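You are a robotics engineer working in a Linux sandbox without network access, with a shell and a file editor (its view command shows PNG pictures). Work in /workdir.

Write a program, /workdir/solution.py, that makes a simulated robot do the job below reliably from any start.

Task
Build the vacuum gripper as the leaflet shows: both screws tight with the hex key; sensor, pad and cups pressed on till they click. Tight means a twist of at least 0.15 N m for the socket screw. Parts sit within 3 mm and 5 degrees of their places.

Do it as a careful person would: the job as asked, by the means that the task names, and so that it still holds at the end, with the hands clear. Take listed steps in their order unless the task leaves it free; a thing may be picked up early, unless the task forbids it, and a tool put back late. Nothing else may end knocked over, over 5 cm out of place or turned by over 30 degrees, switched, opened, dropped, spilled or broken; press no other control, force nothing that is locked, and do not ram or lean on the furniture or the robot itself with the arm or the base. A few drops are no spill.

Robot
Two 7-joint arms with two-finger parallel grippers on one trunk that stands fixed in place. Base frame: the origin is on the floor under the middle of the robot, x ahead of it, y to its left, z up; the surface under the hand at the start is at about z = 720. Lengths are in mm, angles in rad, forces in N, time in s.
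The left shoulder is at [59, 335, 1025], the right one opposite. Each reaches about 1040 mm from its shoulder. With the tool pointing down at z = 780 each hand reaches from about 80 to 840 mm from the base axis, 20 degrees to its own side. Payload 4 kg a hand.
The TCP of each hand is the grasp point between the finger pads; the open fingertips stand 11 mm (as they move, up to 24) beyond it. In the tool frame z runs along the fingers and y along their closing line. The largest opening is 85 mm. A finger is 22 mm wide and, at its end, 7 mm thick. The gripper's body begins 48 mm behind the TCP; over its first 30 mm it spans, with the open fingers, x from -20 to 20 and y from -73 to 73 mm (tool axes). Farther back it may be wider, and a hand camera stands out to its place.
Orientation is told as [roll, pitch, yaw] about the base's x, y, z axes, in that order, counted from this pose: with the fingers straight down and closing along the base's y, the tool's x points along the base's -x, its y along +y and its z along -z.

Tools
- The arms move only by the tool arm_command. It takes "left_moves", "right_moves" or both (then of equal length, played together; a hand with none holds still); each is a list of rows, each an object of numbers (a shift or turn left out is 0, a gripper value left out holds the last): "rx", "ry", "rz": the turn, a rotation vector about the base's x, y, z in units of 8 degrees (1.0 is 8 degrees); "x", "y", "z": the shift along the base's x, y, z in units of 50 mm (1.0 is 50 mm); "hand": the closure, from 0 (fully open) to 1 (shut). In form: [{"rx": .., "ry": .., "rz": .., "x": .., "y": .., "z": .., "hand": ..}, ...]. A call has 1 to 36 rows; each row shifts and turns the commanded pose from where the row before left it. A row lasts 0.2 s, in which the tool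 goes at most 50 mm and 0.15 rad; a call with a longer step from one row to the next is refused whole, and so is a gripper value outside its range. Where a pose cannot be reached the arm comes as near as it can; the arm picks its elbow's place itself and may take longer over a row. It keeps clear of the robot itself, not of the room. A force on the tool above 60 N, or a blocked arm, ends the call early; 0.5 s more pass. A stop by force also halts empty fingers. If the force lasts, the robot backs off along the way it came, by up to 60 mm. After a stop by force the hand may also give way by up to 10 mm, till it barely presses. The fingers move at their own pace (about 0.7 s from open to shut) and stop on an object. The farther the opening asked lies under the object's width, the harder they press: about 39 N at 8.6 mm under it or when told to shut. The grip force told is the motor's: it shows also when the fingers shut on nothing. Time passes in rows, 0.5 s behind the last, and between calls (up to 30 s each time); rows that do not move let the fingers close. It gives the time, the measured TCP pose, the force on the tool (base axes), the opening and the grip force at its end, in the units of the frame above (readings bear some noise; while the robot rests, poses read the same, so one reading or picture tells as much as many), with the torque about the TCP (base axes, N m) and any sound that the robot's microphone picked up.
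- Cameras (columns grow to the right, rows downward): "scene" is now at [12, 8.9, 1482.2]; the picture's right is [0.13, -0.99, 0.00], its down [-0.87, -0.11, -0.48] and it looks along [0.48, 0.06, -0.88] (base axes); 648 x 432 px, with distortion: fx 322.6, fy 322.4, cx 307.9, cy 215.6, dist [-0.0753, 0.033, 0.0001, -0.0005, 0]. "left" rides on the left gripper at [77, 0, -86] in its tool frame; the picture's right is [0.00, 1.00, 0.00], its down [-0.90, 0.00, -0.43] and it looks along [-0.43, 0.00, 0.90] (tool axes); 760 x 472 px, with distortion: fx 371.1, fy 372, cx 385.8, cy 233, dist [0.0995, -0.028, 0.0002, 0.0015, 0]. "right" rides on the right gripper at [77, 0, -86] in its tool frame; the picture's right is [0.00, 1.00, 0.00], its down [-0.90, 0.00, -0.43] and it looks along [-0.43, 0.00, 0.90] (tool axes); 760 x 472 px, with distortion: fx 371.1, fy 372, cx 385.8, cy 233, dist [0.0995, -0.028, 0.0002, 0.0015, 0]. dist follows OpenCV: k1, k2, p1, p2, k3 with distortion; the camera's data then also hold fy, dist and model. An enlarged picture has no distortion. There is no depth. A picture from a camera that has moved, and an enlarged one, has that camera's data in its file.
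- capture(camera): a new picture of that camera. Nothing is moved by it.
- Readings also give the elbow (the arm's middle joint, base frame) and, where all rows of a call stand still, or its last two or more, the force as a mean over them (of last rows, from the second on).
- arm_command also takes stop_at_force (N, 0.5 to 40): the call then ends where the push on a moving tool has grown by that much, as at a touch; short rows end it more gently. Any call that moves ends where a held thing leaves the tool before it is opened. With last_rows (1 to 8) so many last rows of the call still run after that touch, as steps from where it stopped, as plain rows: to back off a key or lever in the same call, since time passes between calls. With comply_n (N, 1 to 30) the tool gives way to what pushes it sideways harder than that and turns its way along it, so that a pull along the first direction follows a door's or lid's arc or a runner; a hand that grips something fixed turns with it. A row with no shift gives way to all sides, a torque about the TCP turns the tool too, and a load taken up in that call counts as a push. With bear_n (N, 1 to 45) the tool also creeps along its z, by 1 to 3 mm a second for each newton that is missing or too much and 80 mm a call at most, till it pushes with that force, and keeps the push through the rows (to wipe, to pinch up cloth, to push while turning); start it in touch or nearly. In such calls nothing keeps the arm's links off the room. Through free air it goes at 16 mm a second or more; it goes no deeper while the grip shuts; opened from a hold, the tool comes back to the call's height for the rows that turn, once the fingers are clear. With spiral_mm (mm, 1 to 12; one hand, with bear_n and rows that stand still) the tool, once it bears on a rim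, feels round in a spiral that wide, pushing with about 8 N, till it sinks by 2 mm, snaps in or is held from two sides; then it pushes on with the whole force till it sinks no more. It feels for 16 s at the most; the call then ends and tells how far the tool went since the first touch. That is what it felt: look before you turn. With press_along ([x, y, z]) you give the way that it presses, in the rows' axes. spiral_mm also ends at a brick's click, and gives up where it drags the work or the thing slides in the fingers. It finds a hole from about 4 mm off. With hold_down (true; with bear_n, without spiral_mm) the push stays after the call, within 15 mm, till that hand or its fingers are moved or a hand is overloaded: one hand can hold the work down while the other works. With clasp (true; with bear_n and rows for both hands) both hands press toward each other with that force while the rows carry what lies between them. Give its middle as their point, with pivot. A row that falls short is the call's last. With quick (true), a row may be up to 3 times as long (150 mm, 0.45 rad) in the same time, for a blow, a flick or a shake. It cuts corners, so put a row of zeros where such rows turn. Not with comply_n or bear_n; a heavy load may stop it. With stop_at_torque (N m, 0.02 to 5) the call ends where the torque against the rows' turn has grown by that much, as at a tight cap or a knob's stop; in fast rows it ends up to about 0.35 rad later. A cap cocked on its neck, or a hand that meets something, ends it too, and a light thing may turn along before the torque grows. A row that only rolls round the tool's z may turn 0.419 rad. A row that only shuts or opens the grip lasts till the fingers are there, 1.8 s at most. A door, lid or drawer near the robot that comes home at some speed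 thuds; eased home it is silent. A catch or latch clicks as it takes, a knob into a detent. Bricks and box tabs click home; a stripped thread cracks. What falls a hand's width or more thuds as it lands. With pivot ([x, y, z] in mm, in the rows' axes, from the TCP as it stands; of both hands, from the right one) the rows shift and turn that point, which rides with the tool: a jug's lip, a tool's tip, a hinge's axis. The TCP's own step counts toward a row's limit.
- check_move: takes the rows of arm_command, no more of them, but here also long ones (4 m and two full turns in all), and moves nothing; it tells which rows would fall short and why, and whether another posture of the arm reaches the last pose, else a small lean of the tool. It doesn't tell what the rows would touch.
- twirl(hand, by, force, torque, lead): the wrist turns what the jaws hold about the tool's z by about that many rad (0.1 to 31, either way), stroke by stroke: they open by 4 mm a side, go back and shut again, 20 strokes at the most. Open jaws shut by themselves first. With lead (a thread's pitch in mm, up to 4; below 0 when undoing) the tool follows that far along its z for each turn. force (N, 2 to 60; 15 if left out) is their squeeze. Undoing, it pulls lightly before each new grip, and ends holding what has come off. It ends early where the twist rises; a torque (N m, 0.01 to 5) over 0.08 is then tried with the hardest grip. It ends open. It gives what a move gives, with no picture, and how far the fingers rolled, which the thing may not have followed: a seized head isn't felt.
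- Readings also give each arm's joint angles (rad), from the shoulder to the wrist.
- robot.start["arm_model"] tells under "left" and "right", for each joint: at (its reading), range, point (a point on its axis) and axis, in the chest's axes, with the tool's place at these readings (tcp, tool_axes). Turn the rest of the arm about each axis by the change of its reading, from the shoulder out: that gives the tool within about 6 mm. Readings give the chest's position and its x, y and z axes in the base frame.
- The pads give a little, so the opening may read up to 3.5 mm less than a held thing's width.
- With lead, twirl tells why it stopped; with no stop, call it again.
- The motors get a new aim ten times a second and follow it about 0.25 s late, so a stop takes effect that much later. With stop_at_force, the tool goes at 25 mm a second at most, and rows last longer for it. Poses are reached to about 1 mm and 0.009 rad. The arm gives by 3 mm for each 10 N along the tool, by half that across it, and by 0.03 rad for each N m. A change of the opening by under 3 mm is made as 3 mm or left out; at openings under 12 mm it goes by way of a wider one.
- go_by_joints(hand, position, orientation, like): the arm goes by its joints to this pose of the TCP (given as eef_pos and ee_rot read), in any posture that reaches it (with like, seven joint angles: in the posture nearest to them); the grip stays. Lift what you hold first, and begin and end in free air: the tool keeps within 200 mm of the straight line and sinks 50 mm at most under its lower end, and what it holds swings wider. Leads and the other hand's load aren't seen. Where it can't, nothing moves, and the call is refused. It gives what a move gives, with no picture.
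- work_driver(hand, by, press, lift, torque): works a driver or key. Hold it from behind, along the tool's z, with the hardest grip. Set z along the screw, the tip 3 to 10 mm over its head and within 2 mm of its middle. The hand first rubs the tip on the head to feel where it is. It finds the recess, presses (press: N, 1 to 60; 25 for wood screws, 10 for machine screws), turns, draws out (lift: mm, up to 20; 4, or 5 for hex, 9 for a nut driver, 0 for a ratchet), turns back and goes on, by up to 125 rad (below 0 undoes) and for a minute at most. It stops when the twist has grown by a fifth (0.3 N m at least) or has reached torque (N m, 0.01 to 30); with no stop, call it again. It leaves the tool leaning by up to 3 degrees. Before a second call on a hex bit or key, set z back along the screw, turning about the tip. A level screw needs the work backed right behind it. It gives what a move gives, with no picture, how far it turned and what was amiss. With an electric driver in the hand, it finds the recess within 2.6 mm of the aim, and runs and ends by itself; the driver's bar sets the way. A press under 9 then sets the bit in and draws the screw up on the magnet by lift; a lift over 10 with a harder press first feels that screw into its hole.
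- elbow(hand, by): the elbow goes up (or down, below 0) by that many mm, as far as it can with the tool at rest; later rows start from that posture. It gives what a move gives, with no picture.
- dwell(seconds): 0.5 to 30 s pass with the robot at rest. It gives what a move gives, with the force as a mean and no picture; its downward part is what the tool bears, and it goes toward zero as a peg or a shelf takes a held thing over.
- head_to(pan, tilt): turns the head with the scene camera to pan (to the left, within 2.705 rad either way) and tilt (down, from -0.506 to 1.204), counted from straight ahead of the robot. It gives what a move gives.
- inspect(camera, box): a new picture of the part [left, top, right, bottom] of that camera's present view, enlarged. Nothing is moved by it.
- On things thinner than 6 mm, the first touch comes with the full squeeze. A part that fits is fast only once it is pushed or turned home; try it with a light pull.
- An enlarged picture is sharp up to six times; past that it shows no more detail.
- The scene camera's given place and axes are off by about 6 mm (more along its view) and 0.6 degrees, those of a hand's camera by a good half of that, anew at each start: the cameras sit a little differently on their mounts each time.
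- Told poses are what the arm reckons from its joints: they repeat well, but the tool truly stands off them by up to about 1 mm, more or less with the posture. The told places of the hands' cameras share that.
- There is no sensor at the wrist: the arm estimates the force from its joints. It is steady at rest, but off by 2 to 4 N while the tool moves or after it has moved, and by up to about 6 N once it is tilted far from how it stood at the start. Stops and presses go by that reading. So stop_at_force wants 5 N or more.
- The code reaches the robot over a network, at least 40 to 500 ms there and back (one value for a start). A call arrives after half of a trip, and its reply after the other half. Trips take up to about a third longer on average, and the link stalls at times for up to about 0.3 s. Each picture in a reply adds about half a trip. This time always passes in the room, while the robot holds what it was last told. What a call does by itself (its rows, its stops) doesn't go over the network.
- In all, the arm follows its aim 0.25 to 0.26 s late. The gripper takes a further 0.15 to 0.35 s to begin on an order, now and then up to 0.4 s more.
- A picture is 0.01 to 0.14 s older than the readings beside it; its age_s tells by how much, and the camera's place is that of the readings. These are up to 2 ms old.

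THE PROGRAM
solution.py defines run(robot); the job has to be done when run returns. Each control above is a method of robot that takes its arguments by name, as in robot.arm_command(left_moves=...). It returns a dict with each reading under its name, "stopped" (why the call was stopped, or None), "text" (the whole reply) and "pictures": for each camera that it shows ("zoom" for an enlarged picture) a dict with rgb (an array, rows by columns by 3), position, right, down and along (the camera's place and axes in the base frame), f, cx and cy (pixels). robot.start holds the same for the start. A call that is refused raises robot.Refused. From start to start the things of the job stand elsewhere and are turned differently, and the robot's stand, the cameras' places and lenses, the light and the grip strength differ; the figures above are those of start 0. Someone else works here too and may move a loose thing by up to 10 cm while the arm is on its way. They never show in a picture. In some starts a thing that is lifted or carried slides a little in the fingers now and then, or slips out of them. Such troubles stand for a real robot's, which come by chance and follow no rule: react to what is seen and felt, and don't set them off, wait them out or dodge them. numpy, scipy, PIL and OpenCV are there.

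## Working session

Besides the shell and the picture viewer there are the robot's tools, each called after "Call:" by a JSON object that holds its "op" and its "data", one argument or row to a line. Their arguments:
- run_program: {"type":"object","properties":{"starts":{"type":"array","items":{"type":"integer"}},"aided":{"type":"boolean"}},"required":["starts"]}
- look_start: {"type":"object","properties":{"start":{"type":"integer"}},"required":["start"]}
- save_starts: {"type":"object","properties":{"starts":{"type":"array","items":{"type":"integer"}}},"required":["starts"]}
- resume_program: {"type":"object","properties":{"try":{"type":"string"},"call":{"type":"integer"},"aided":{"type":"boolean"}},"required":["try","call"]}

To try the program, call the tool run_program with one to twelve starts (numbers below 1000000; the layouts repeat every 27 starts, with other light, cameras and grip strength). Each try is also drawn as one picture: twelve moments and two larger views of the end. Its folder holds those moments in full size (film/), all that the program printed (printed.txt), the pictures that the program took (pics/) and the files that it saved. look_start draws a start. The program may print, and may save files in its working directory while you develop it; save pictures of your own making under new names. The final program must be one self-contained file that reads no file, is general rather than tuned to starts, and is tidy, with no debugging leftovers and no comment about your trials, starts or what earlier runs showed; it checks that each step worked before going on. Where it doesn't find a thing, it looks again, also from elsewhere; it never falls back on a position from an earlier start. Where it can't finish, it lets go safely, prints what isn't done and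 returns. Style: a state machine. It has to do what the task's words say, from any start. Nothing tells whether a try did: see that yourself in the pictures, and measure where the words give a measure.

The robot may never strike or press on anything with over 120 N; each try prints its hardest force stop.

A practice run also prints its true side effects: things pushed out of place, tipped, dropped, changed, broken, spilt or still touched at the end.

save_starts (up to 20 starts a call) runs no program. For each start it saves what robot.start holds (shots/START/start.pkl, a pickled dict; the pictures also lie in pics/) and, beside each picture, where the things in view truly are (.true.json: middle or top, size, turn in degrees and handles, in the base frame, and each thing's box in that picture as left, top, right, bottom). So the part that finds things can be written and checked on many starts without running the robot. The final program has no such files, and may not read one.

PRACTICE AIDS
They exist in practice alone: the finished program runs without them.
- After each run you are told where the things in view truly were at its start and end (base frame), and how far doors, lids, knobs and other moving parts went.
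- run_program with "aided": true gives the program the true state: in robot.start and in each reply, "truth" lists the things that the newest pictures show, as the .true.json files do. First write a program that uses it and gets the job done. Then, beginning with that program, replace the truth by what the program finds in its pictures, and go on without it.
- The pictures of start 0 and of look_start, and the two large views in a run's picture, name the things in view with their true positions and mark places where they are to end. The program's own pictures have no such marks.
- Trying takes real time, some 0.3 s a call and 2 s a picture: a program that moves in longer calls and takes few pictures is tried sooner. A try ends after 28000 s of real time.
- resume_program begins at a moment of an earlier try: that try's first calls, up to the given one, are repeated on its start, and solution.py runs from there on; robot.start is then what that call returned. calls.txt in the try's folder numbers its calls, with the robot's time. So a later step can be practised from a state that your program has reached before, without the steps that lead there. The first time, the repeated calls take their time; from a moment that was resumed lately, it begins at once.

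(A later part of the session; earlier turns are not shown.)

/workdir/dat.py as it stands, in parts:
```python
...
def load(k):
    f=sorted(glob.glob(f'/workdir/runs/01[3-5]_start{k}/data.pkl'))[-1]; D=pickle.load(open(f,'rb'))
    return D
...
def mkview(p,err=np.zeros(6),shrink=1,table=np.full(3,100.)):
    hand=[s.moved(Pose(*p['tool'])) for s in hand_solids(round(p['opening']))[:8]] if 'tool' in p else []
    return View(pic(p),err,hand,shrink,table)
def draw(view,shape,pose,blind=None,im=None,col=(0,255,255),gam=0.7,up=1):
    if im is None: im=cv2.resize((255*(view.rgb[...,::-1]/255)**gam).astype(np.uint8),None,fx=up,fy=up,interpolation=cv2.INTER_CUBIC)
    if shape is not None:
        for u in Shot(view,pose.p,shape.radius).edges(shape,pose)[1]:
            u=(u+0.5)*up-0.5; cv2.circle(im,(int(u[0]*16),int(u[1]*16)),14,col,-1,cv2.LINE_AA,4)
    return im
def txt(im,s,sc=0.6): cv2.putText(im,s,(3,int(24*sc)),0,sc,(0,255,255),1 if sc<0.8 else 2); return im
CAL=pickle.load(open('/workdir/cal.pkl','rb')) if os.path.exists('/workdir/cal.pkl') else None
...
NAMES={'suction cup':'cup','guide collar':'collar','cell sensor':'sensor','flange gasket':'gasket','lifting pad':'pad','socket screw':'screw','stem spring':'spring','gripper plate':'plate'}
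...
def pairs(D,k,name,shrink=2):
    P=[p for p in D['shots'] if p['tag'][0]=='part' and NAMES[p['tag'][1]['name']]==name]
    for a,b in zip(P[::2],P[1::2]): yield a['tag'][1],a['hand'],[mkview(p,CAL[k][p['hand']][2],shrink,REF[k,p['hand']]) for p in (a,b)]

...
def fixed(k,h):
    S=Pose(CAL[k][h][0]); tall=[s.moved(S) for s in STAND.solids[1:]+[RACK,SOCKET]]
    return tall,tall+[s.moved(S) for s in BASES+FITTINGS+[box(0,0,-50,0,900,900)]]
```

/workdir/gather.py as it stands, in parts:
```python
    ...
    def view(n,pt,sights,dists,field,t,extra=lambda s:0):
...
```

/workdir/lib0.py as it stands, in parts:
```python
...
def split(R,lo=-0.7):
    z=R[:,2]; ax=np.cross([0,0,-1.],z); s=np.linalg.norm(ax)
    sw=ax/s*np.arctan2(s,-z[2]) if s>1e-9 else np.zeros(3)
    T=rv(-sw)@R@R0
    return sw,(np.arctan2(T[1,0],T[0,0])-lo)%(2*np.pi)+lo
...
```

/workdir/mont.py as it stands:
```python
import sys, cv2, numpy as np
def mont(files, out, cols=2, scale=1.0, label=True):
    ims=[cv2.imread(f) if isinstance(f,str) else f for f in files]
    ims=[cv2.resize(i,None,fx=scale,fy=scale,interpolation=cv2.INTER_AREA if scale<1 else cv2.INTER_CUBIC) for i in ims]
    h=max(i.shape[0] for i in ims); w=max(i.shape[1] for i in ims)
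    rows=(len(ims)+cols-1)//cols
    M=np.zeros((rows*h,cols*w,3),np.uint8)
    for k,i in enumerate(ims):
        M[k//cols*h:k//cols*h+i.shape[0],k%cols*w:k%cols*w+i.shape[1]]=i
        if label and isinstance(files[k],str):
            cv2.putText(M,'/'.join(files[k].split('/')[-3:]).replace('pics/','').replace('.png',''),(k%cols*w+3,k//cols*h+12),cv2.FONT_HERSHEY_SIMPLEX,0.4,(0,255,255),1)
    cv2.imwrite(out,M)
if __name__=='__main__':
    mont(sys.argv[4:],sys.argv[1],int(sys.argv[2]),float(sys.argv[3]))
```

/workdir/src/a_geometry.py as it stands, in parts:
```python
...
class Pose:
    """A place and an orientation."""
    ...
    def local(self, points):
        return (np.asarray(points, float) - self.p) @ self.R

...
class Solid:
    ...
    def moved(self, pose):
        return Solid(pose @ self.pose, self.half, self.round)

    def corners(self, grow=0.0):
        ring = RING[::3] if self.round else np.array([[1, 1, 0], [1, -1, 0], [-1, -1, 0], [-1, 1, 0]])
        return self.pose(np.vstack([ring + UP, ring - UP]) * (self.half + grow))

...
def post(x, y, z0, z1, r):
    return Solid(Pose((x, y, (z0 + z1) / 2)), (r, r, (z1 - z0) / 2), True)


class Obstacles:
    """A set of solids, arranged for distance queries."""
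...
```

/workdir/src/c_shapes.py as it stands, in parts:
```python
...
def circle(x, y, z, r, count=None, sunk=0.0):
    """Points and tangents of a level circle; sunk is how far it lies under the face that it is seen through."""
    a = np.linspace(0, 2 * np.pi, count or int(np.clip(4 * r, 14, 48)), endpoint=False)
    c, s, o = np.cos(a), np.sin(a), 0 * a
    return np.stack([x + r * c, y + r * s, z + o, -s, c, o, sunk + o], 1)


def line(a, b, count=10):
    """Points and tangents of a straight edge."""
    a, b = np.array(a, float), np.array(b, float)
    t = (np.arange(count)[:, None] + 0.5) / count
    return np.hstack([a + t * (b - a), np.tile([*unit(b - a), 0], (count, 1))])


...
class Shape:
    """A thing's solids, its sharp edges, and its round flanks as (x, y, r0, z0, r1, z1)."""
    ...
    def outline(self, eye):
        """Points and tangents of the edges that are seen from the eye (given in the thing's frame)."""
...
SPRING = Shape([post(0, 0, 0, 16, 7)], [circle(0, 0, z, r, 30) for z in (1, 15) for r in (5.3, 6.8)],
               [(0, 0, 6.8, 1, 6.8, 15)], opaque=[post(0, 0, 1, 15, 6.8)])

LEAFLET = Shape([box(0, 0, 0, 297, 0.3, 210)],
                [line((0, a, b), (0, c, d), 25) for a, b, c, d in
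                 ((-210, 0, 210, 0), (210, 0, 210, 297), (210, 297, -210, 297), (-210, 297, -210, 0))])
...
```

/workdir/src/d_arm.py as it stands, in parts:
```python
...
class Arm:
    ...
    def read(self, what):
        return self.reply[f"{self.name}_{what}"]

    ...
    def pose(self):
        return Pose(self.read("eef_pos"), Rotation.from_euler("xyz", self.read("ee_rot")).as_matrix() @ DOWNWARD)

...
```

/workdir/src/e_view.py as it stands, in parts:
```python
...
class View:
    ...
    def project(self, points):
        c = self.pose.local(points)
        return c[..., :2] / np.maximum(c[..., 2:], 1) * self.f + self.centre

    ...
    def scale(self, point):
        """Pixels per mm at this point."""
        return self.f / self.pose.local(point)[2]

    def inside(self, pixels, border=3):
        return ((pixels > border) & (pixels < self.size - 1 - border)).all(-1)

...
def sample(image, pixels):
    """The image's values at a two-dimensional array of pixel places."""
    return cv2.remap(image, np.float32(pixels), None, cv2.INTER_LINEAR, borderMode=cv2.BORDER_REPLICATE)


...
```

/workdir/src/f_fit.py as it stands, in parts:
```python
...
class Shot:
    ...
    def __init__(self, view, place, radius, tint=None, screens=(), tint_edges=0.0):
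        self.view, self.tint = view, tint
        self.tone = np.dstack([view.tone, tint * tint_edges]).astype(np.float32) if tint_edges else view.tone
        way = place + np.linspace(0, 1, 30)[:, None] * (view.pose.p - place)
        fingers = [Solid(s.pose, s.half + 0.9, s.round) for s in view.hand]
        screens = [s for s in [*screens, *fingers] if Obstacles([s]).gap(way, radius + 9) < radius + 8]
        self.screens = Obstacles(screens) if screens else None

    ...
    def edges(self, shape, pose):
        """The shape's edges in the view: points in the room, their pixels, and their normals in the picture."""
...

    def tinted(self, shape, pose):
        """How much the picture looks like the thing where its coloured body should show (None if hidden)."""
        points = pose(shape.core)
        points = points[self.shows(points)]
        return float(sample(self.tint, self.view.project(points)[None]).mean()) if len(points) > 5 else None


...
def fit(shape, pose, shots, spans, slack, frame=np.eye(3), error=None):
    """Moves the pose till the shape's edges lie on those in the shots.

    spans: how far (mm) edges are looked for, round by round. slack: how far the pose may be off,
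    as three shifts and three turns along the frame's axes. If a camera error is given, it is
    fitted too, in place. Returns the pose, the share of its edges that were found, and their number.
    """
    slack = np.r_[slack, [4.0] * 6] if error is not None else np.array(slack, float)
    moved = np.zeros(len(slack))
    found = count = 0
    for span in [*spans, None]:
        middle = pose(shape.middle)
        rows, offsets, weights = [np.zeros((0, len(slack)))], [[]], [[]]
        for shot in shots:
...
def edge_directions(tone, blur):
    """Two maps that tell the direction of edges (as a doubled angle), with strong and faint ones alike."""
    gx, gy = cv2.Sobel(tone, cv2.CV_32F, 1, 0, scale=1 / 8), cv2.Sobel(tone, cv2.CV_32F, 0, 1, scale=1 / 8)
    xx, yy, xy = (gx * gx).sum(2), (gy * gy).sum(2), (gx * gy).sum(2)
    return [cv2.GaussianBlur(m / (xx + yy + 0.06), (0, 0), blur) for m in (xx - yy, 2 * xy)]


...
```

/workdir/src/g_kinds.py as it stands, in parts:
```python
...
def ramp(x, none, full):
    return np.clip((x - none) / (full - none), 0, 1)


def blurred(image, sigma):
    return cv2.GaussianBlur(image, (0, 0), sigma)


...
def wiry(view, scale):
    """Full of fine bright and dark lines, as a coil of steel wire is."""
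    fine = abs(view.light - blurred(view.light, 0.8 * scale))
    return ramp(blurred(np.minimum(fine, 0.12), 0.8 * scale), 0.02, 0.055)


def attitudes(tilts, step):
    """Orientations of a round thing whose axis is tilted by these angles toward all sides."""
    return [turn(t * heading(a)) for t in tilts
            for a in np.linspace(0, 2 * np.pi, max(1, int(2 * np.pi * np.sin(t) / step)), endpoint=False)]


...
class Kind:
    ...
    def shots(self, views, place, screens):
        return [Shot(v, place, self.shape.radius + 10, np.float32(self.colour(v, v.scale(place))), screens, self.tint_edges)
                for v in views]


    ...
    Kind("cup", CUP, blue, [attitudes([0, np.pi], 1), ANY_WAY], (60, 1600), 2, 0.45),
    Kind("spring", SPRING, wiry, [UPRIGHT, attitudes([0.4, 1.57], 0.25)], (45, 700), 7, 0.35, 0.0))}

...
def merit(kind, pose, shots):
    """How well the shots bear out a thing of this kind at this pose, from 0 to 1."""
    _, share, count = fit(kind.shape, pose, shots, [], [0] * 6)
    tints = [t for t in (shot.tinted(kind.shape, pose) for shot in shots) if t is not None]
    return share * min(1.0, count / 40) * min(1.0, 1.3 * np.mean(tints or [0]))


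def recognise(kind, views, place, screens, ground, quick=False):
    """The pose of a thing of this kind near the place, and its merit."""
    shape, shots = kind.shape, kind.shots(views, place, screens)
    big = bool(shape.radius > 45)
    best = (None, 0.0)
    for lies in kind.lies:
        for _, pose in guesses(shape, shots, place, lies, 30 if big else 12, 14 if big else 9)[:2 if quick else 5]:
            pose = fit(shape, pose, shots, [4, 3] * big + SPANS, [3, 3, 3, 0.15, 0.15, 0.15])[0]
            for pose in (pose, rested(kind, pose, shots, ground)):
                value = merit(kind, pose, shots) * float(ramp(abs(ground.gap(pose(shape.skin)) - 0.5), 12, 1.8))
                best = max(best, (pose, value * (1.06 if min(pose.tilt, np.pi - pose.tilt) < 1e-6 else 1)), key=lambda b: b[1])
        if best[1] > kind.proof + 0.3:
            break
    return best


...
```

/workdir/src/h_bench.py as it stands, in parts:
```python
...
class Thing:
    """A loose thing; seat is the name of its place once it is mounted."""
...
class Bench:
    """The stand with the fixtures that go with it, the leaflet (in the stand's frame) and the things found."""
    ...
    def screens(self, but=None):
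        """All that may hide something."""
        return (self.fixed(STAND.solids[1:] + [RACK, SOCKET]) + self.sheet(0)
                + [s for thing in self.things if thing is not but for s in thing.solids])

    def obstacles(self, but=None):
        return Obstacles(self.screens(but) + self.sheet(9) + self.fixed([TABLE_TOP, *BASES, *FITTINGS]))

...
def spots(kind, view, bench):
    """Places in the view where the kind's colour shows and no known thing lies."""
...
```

View /workdir/v/a.png

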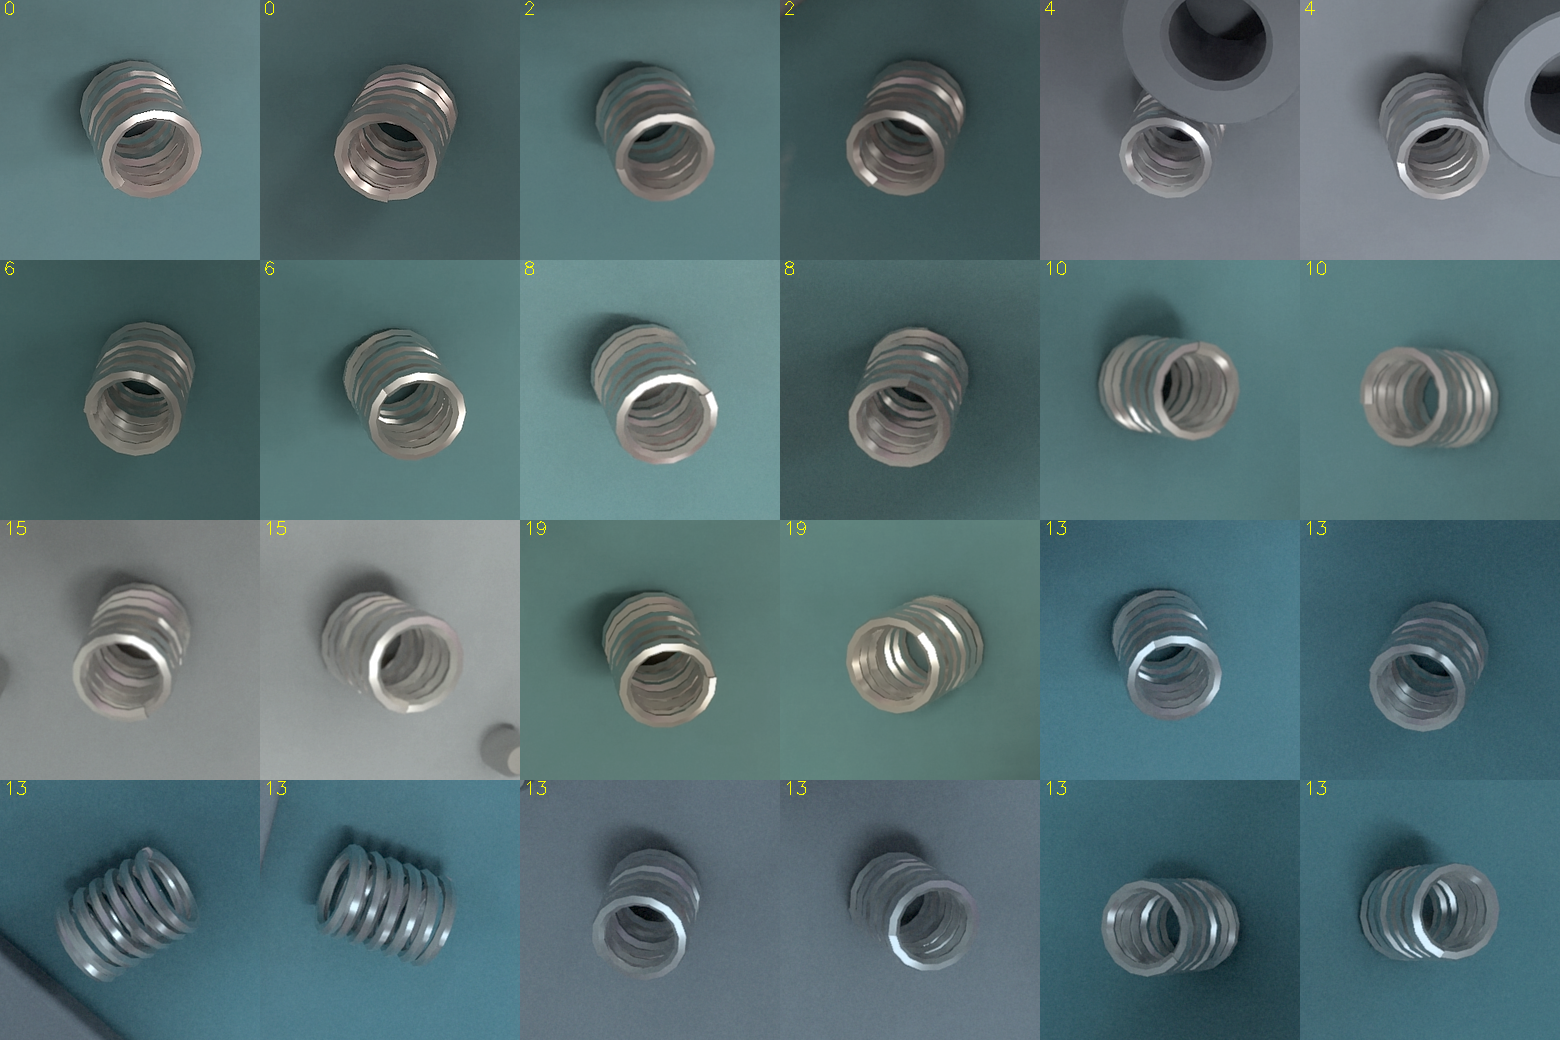

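```bash
cd /workdir; python3 - <<'EOF'
s=open('/workdir/src/f_fit.py').read()
s=s.replace('''    def tinted(self, shape, pose):''','''    def agreement(self, shape, pose):
        """For each of the shape's edges in the view: how well the picture's lines run along it, from -1 to 1."""
        _, pixels, normals = self.edges(shape, pose)
        if self.directions is None:
            self.directions = np.dstack(edge_directions(self.tone, max(0.25 * self.view.scale(pose.p), 0.7)))
        doubled = np.c_[normals[:, 0] ** 2 - normals[:, 1] ** 2, 2 * normals[:, 0] * normals[:, 1]]
        return (sample(self.directions, pixels[None])[0] * doubled).sum(1) if len(pixels) else np.zeros(0)

    def tinted(self, shape, pose):''')
s=s.replace("        self.view, self.tint = view, tint\n","        self.view, self.tint, self.directions = view, tint, None\n")
open('/workdir/src/f_fit.py','w').write(s)
EOF
cat > t14.py <<'EOF'
from dat import *
import sys
from multiprocessing import Pool
LF=pickle.load(open('leaf.pkl','rb'))
n=sys.argv[1]; kind=KINDS[n]
def feats(P,W,B,q):
    sh=kind.shots(W,q,B.screens()); _,share,count=fit(kind.shape,P,sh,[],[0]*6)
    full=sum(len(kind.shape.outline(P.local(s.view.pose.p))) for s in sh)
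    ag=np.concatenate([s.agreement(kind.shape,P) for s in sh]); ti=[t for t in (s.tinted(kind.shape,P) for s in sh) if t is not None]
    return [share,count/full,ag.mean() if len(ag) else 0,np.mean(ti or [0]),np.degrees(P.tilt)]
def one(k):
    D=load(k); B=Bench(Pose(CAL[k]['left'][0]),Pose(*LF[k])); out=[]
    tall,allf=fixed(k,'left')
    for m in 'plate,gasket,pad,sensor,screw,collar,cup,spring'.split(','):
        if m==n: break
        for T,h,W in pairs(D,k,m,2): B.things.append(Thing(KINDS[m],recognise(KINDS[m],W,np.array(T['centre']),tall,Obstacles(allf),True)[0]))
    T=[np.array(t['centre']) for t in D['truth'] if NAMES[t['name']]==n]
    sets=[('s',[mkview(p,CAL[k][p['hand']][2],1,REF[k,p['hand']])]) for p in D['shots'] if p['tag'][0]=='survey']
    sets+=[('p',W) for m in KINDS if m not in('key',) for _,h,W in pairs(D,k,m,1 if m in('plate','gasket') else 2)]
    for tag,W in sets:
        for q in spots(kind,W[0],B):
            if not all(v.inside(v.project(q),15) for v in W): continue
            P,val=recognise(kind,W,q,B.screens(),B.obstacles(),True)
            if P is None: continue
            d=min(np.linalg.norm((P(kind.shape.middle)-t)[:2]) for t in T)
            if 6<d<20: continue
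            u=np.clip(np.int32(W[0].project(q)),0,W[0].size); im=txt(cv2.copyMakeBorder(draw(W[0],kind.shape,P),60,60,60,60,0)[u[1]:u[1]+120,u[0]:u[0]+120].copy(),f'{k}{tag}',.4)
            out.append((tag,d<=6,val,feats(P,W,B,q),im))
    return out
R=sum(Pool(2).map(one,K),[]); pickle.dump(R,open('t14.pkl','wb'))
for tag in 'sp':
    for ok in(True,False):
        X=np.array([[r[2]]+r[3] for r in R if r[0]==tag and r[1]==ok]); print(tag,ok,len(X)); print(np.round(np.percentile(X,[0,5,25,50] if ok else [50,90,98,100],0),2))
EOF
python3 t14.py spring
```

```text
s True 97
[[0.39 0.4  0.64 0.22 0.65 0.  ]
 [0.52 0.52 0.83 0.5  0.82 0.  ]
 [0.66 0.64 1.   0.62 0.88 0.  ]
 [0.71 0.71 1.   0.7  0.92 0.  ]]
s False 372
[[  0.14   0.3    1.     0.25   0.37  23.49]
 [  0.45   0.63   1.     0.54   0.76  95.98]
 [  0.6    0.77   1.     0.67   0.89 100.28]
 [  0.9    0.91   1.     0.8    0.99 108.08]]
p True 66
[[0.48 0.58 0.68 0.38 0.82 0.  ]
 [0.66 0.62 0.95 0.47 0.91 0.  ]
 [0.7  0.68 1.   0.54 0.94 0.  ]
 [0.73 0.71 1.   0.58 0.95 0.  ]]
p False 61
[[  0.16   0.36   0.94   0.26   0.53  82.51]
 [  0.38   0.53   1.     0.44   0.79  95.92]
 [  0.47   0.57   1.     0.56   0.96  99.32]
 [  0.5    0.62   1.     0.59   0.98 102.04]]
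```

```bash
cd /workdir; python3 - <<'EOF'
s=open('/workdir/src/c_shapes.py').read()
s=s.replace('''               [(0, 0, 6.8, 1, 6.8, 15)], opaque=[post(0, 0, 1, 15, 6.8)])
''','''               [(0, 0, 6.8, 1, 6.8, 15)], opaque=[post(0, 0, 1, 15, 6.8)])
COILS = Shape(SPRING.solids, [circle(0, 0, z, 6.8, 30) for z in np.arange(1, 16, 2)], opaque=[post(0, 0, 1, 15, 6.8)])
''')
open('/workdir/src/c_shapes.py','w').write(s)
s=open('/workdir/t14.py').read()
s=s.replace("s.agreement(kind.shape,P)","s.agreement(COILS if n=='spring' else kind.shape,P)")
s+='''
def sc(r): f=r[3]; return np.sqrt(f[0]*max(f[2],0))*ramp(f[1],.1,.7)*min(1,1.3*f[3])
for tag in 'sp':
    print(tag,np.round(sorted(sc(r) for r in R if r[0]==tag and r[1])[:8],2),np.round(sorted(sc(r) for r in R if r[0]==tag and not r[1])[-8:],2))
F=sorted([r for r in R if not r[1]],key=lambda r:-sc(r))[:24]; G=sorted([r for r in R if r[1]],key=sc)[:12]
mont([r[4] for r in F+G],'v/a.png',12,1)
'''
open('/workdir/t14.py','w').write(s)
EOF
python3 t14.py screw; python3 t14.py spring
```

```text
s True 43
[[ 0.34  0.37  0.48  0.37  0.5  38.94]
 [ 0.38  0.42  0.66  0.39  0.59 52.89]
 [ 0.45  0.51  0.97  0.5   0.71 79.08]
 [ 0.57  0.64  1.    0.57  0.76 81.13]]
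s False 54
[[  0.35   0.41   0.88   0.31   0.89  58.95]
 [  0.48   0.54   1.     0.43   1.   138.1 ]
 [  0.55   0.58   1.     0.46   1.   157.9 ]
 [  0.56   0.58   1.     0.51   1.   158.85]]
p True 51
[[ 0.31  0.48  0.41  0.37  0.49 60.07]
 [ 0.54  0.61  0.71  0.5   0.69 71.47]
 [ 0.71  0.75  0.97  0.56  0.74 80.47]
 [ 0.79  0.82  1.    0.6   0.8  80.89]]
p False 10
[[  0.18   0.34   0.76   0.25   0.53 102.09]
 [  0.31   0.41   0.88   0.31   0.68 126.49]
 [  0.42   0.5    0.89   0.32   0.78 140.03]
 [  0.45   0.52   0.89   0.33   0.8  143.41]]
s [0.32 0.34 0.37 0.37 0.38 0.39 0.4  0.41] [0.43 0.45 0.48 0.49 0.49 0.5  0.5  0.51]
p [0.27 0.3  0.51 0.54 0.56 0.56 0.56 0.58] [0.13 0.14 0.15 0.2  0.23 0.23 0.24 0.26]
s True 97
[[0.39 0.4  0.64 0.27 0.65 0.  ]
 [0.52 0.52 0.83 0.39 0.82 0.  ]
 [0.66 0.64 1.   0.47 0.88 0.  ]
 [0.71 0.71 1.   0.56 0.92 0.  ]]
s False 372
[[  0.14   0.3    1.     0.17   0.37  23.49]
 [  0.45   0.63   1.     0.45   0.76  95.98]
 [  0.6    0.77   1.     0.56   0.89 100.28]
 [  0.9    0.91   1.     0.85   0.99 108.08]]
p True 66
[[0.48 0.58 0.68 0.32 0.82 0.  ]
 [0.66 0.62 0.95 0.38 0.91 0.  ]
 [0.7  0.68 1.   0.45 0.94 0.  ]
 [0.73 0.71 1.   0.5  0.95 0.  ]]
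p False 61
[[  0.16   0.36   0.94   0.11   0.53  82.51]
 [  0.38   0.53   1.     0.27   0.79  95.92]
 [  0.47   0.57   1.     0.44   0.96  99.32]
 [  0.5    0.62   1.     0.52   0.98 102.04]]
s [0.33 0.35 0.37 0.4  0.4  0.42 0.47 0.48] [0.53 0.53 0.54 0.55 0.58 0.58 0.62 0.7 ]
p [0.44 0.46 0.48 0.49 0.49 0.52 0.52 0.52] [0.29 0.29 0.33 0.33 0.34 0.42 0.48 0.49]
```

View /workdir/v/a.png

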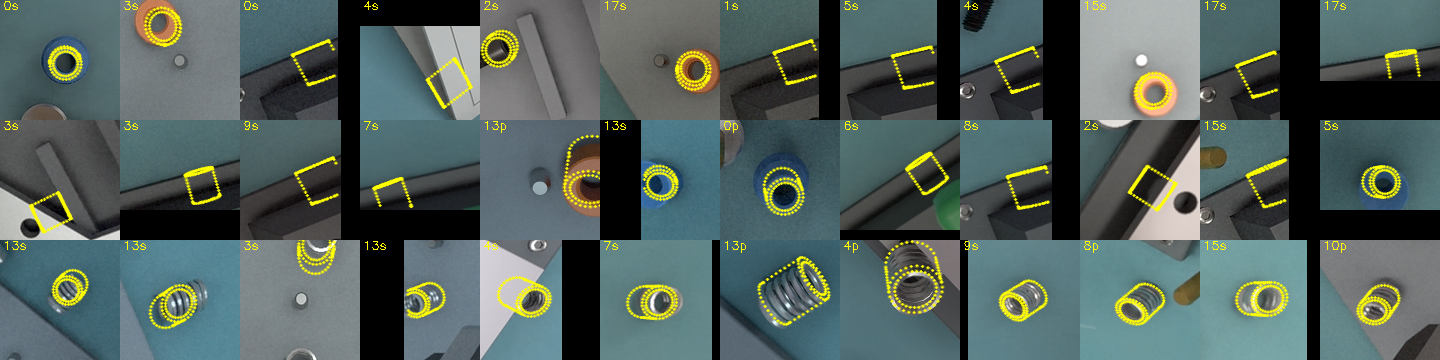

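```bash
cd /workdir; python3 - <<'EOF'
s=open('/workdir/src/c_shapes.py').read()
s=s[:s.index("COILS = ")]+s[s.index("\nLEAFLET = "):]
open('/workdir/src/c_shapes.py','w').write(s)
s=open('/workdir/src/f_fit.py').read()
s=s[:s.index("    def agreement(")]+s[s.index("    def tinted("):]
s=s.replace("        self.view, self.tint, self.directions = view, tint, None\n","        self.view, self.tint = view, tint\n")
s=s.replace("fitted too, in place. Returns the pose, the share of its edges that were found, and their number.","fitted too, in place. Returns the pose, the share of its visible edges that were found, and their number.")
open('/workdir/src/f_fit.py','w').write(s)
s=open('/workdir/src/g_kinds.py').read()
old=s[s.index("    fine = abs(view.light"):s.index("def attitudes(")]
new='''    green_tone = view.tone[..., 1]
    fine = np.minimum(abs(green_tone - blurred(green_tone, 0.8 * scale)), 0.55)
    steely = (ramp(view.blueness, -0.55, -0.35) * ramp(view.blueness, 0.35, 0.2) * ramp(view.redness, 0.9, 0.75)
              * ramp(blurred(view.light, scale), -1.3, -0.9))
    return ramp(blurred(fine * np.float32(steely), 0.8 * scale), 0.08, 0.22)


'''
s=s.replace(old,new)
s=s.replace("""    return share * min(1.0, count / 40) * min(1.0, 1.3 * np.mean(tints or [0]))""","""    shown = count / sum(len(kind.shape.outline(pose.local(shot.view.pose.p))) for shot in shots)
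    return share * float(ramp(shown, 0.05, 0.5)) * min(1.0, 1.3 * np.mean(tints or [0]))""")
s=s.replace("""                value = merit(kind, pose, shots) * float(ramp(abs(ground.gap(pose(shape.skin)) - 0.5), 12, 1.8))
""","""                gap = ground.gap(pose(shape.skin))
                value = merit(kind, pose, shots) * float(ramp(gap, 12, 2.3) * ramp(gap, -6, -1.5))
""")
open('/workdir/src/g_kinds.py','w').write(s)
s=open('/workdir/t14.py').read()
s=s.replace("ag=np.concatenate([s.agreement(COILS if n=='spring' else kind.shape,P) for s in sh]);","ag=[];").replace("ag.mean() if len(ag) else 0","0")
s=s.replace("def sc(r): f=r[3]; return np.sqrt(f[0]*max(f[2],0))*ramp(f[1],.1,.7)*min(1,1.3*f[3])","def sc(r): return r[2]")
open('/workdir/t14.py','w').write(s)
EOF
python3 t14.py spring
```

```text
s True 96
[[0.27 0.39 0.31 0.   0.63 0.  ]
 [0.5  0.54 0.79 0.   0.85 0.  ]
 [0.67 0.64 1.   0.   0.9  0.  ]
 [0.7  0.71 1.   0.   0.93 0.  ]]
s False 318
[[8.0000e-02 2.4000e-01 1.0000e+00 0.0000e+00 3.2000e-01 2.2980e+01]
 [3.1000e-01 5.7000e-01 1.0000e+00 0.0000e+00 6.3000e-01 9.5160e+01]
 [5.4000e-01 7.4000e-01 1.0000e+00 0.0000e+00 8.5000e-01 9.9330e+01]
 [9.0000e-01 9.1000e-01 1.0000e+00 0.0000e+00 9.9000e-01 1.0059e+02]]
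p True 67
[[0.46 0.44 0.68 0.   0.85 0.  ]
 [0.65 0.61 0.95 0.   0.92 0.  ]
 [0.7  0.68 1.   0.   0.96 0.  ]
 [0.73 0.71 1.   0.   0.98 0.  ]]
p False 56
[[ 0.12  0.32  0.97  0.    0.38 86.09]
 [ 0.19  0.48  1.    0.    0.57 95.67]
 [ 0.25  0.53  1.    0.    0.63 98.48]
 [ 0.31  0.54  1.    0.    0.83 98.95]]
s [0.27 0.39 0.4  0.41 0.44 0.52 0.52 0.56] [0.54 0.54 0.55 0.55 0.57 0.77 0.83 0.9 ]
p [0.46 0.58 0.61 0.65 0.65 0.66 0.66 0.67] [0.18 0.19 0.19 0.2  0.21 0.22 0.25 0.31]
```

View /workdir/v/a.png

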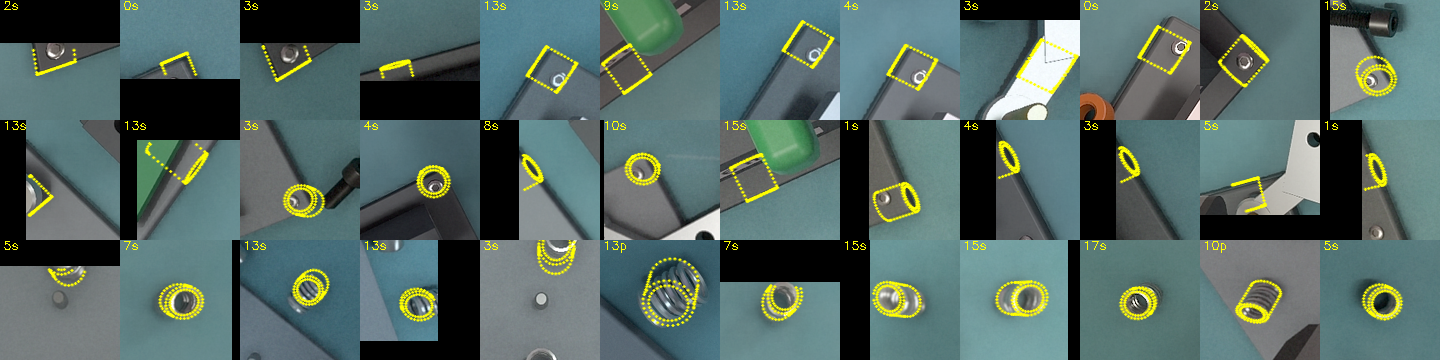

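```bash
cd /workdir; cat > t15.py <<'EOF'
from dat import *
ims=[]
k=13; D=load(k); tall,allf=fixed(k,'left'); kind=KINDS['spring']
for T,h,V in pairs(D,k,'spring',1):
    if T['tilt']<45: continue
    c=np.array(T['centre'])
    for lies in ([UPRIGHT],[attitudes([1.57],.25)]):
        kind.lies=lies; P,m=recognise(kind,V,c,tall,Obstacles(allf)); print(m,P(SPRING.middle)-c)
        for v in V:
            u=np.int32(v.project(c)); ims.append(cv2.resize(draw(v,SPRING,P)[u[1]-118:u[1]+118,u[0]-95:u[0]+95],(380,472)))
row=np.hstack(ims); ims=[row[:,:760],row[:,760:]]
def wire(v,im,solids):
    for s in solids:
        c=s.corners(); n=len(c)//2
        if v.pose.local(c)[:,2].min()<30: continue
        cv2.polylines(im,[np.int32(v.project(c[:n])*16)],True,(0,255,255),1,cv2.LINE_AA,4)
    return im
for k,xy in ((8,(90,220)),(8,(-80,220)),(8,(90,-220)),(8,(-80,-440))):
    D=load(k)
    for p in D['shots']:
        if p['tag'][0]=='survey' and p['tag'][1:]==xy:
            v=mkview(p,CAL[k][p['hand']][2]); ims.append(wire(v,draw(v,None,None),[s.moved(Pose(CAL[k][p['hand']][0])) for s in BASES+FITTINGS+[RACK,SOCKET]]+[s.moved(Pose(CAL[k][p['hand']][0])@KEY_HOME) for s in KEY.solids]))
mont(ims,'v/a.png',2,1)
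EOF
python3 t15.py
```

```text
0.45809716 [-0.47915894 -1.06149232  1.00000001]
0.6016327 [-0.35661983  1.52351226 -1.48353963]
```

View /workdir/v/a.png

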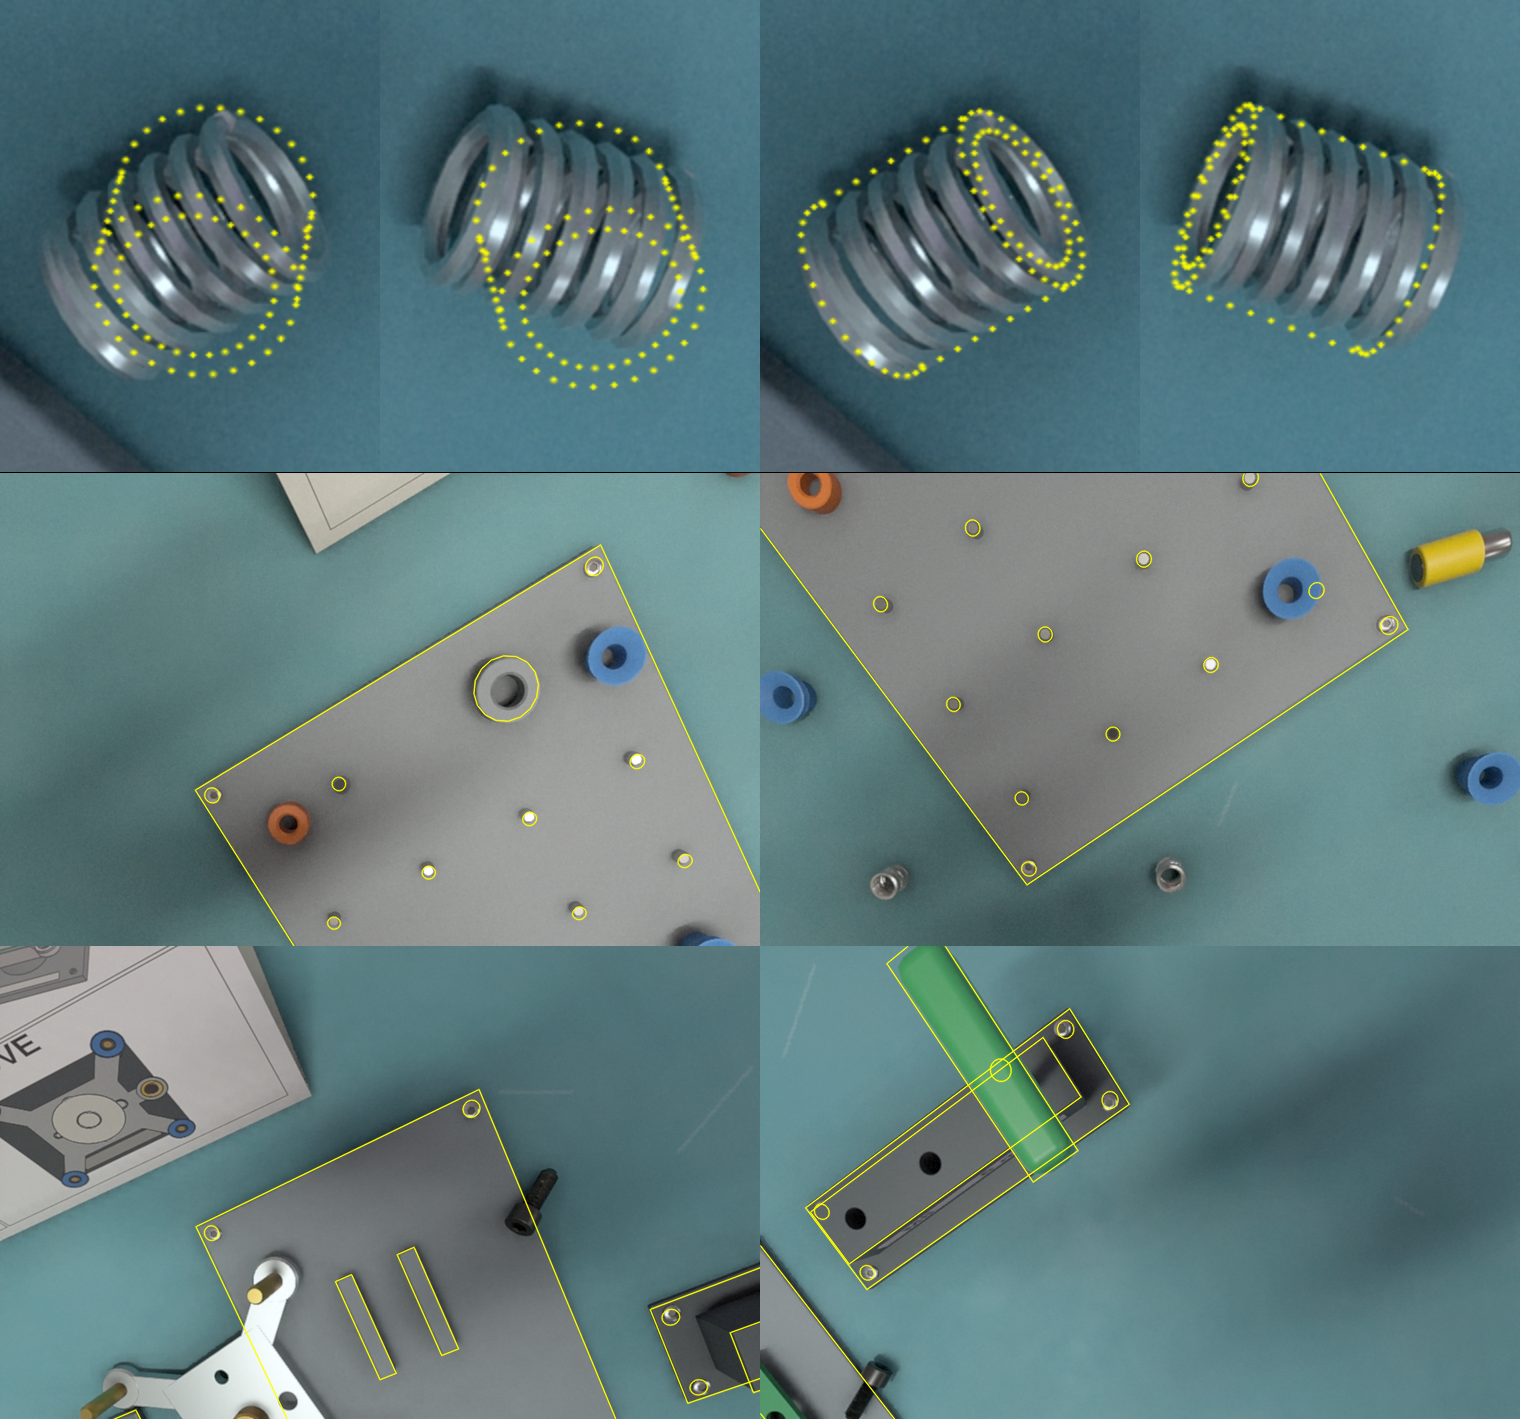

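```bash
cd /workdir; sed -i 's/\[UPRIGHT, attitudes(\[0.4, 1.57\], 0.25)\]/[UPRIGHT, attitudes([1.57], 0.25), attitudes([0.3, 0.6], 0.25)]/' src/g_kinds.py; cat > t16.py <<'EOF'
from dat import *
ims=[]
for k in K:
    D=load(k); sc=[p for p in D['shots'] if p['hand']=='scene']
    v=mkview(sc[0]); S=CAL[k]['left'][0]
    X,Y=np.meshgrid(np.arange(500,-600,-5),np.arange(900,-900,-5),indexing='ij')
    im=(255*(sample(v.rgb,v.project(S+np.stack([X,Y,0*X],-1)))[...,::-1]/255)**.6).astype(np.uint8).copy()
    for y in (500,600,700,-500,-600,-700): cv2.line(im,((900-y)//5,0),((900-y)//5,220),(0,255,255) if abs(y)==600 else (0,120,120),1)
    for x in (300,-400): cv2.line(im,(0,(500-x)//5),(360,(500-x)//5),(0,255,255),1)
    ims.append(txt(im,f'{k} {np.round(S[:2])}',.5))
mont(ims,'v/a.png',4,1)
EOF
python3 t16.py
```

```text
(no output)
```

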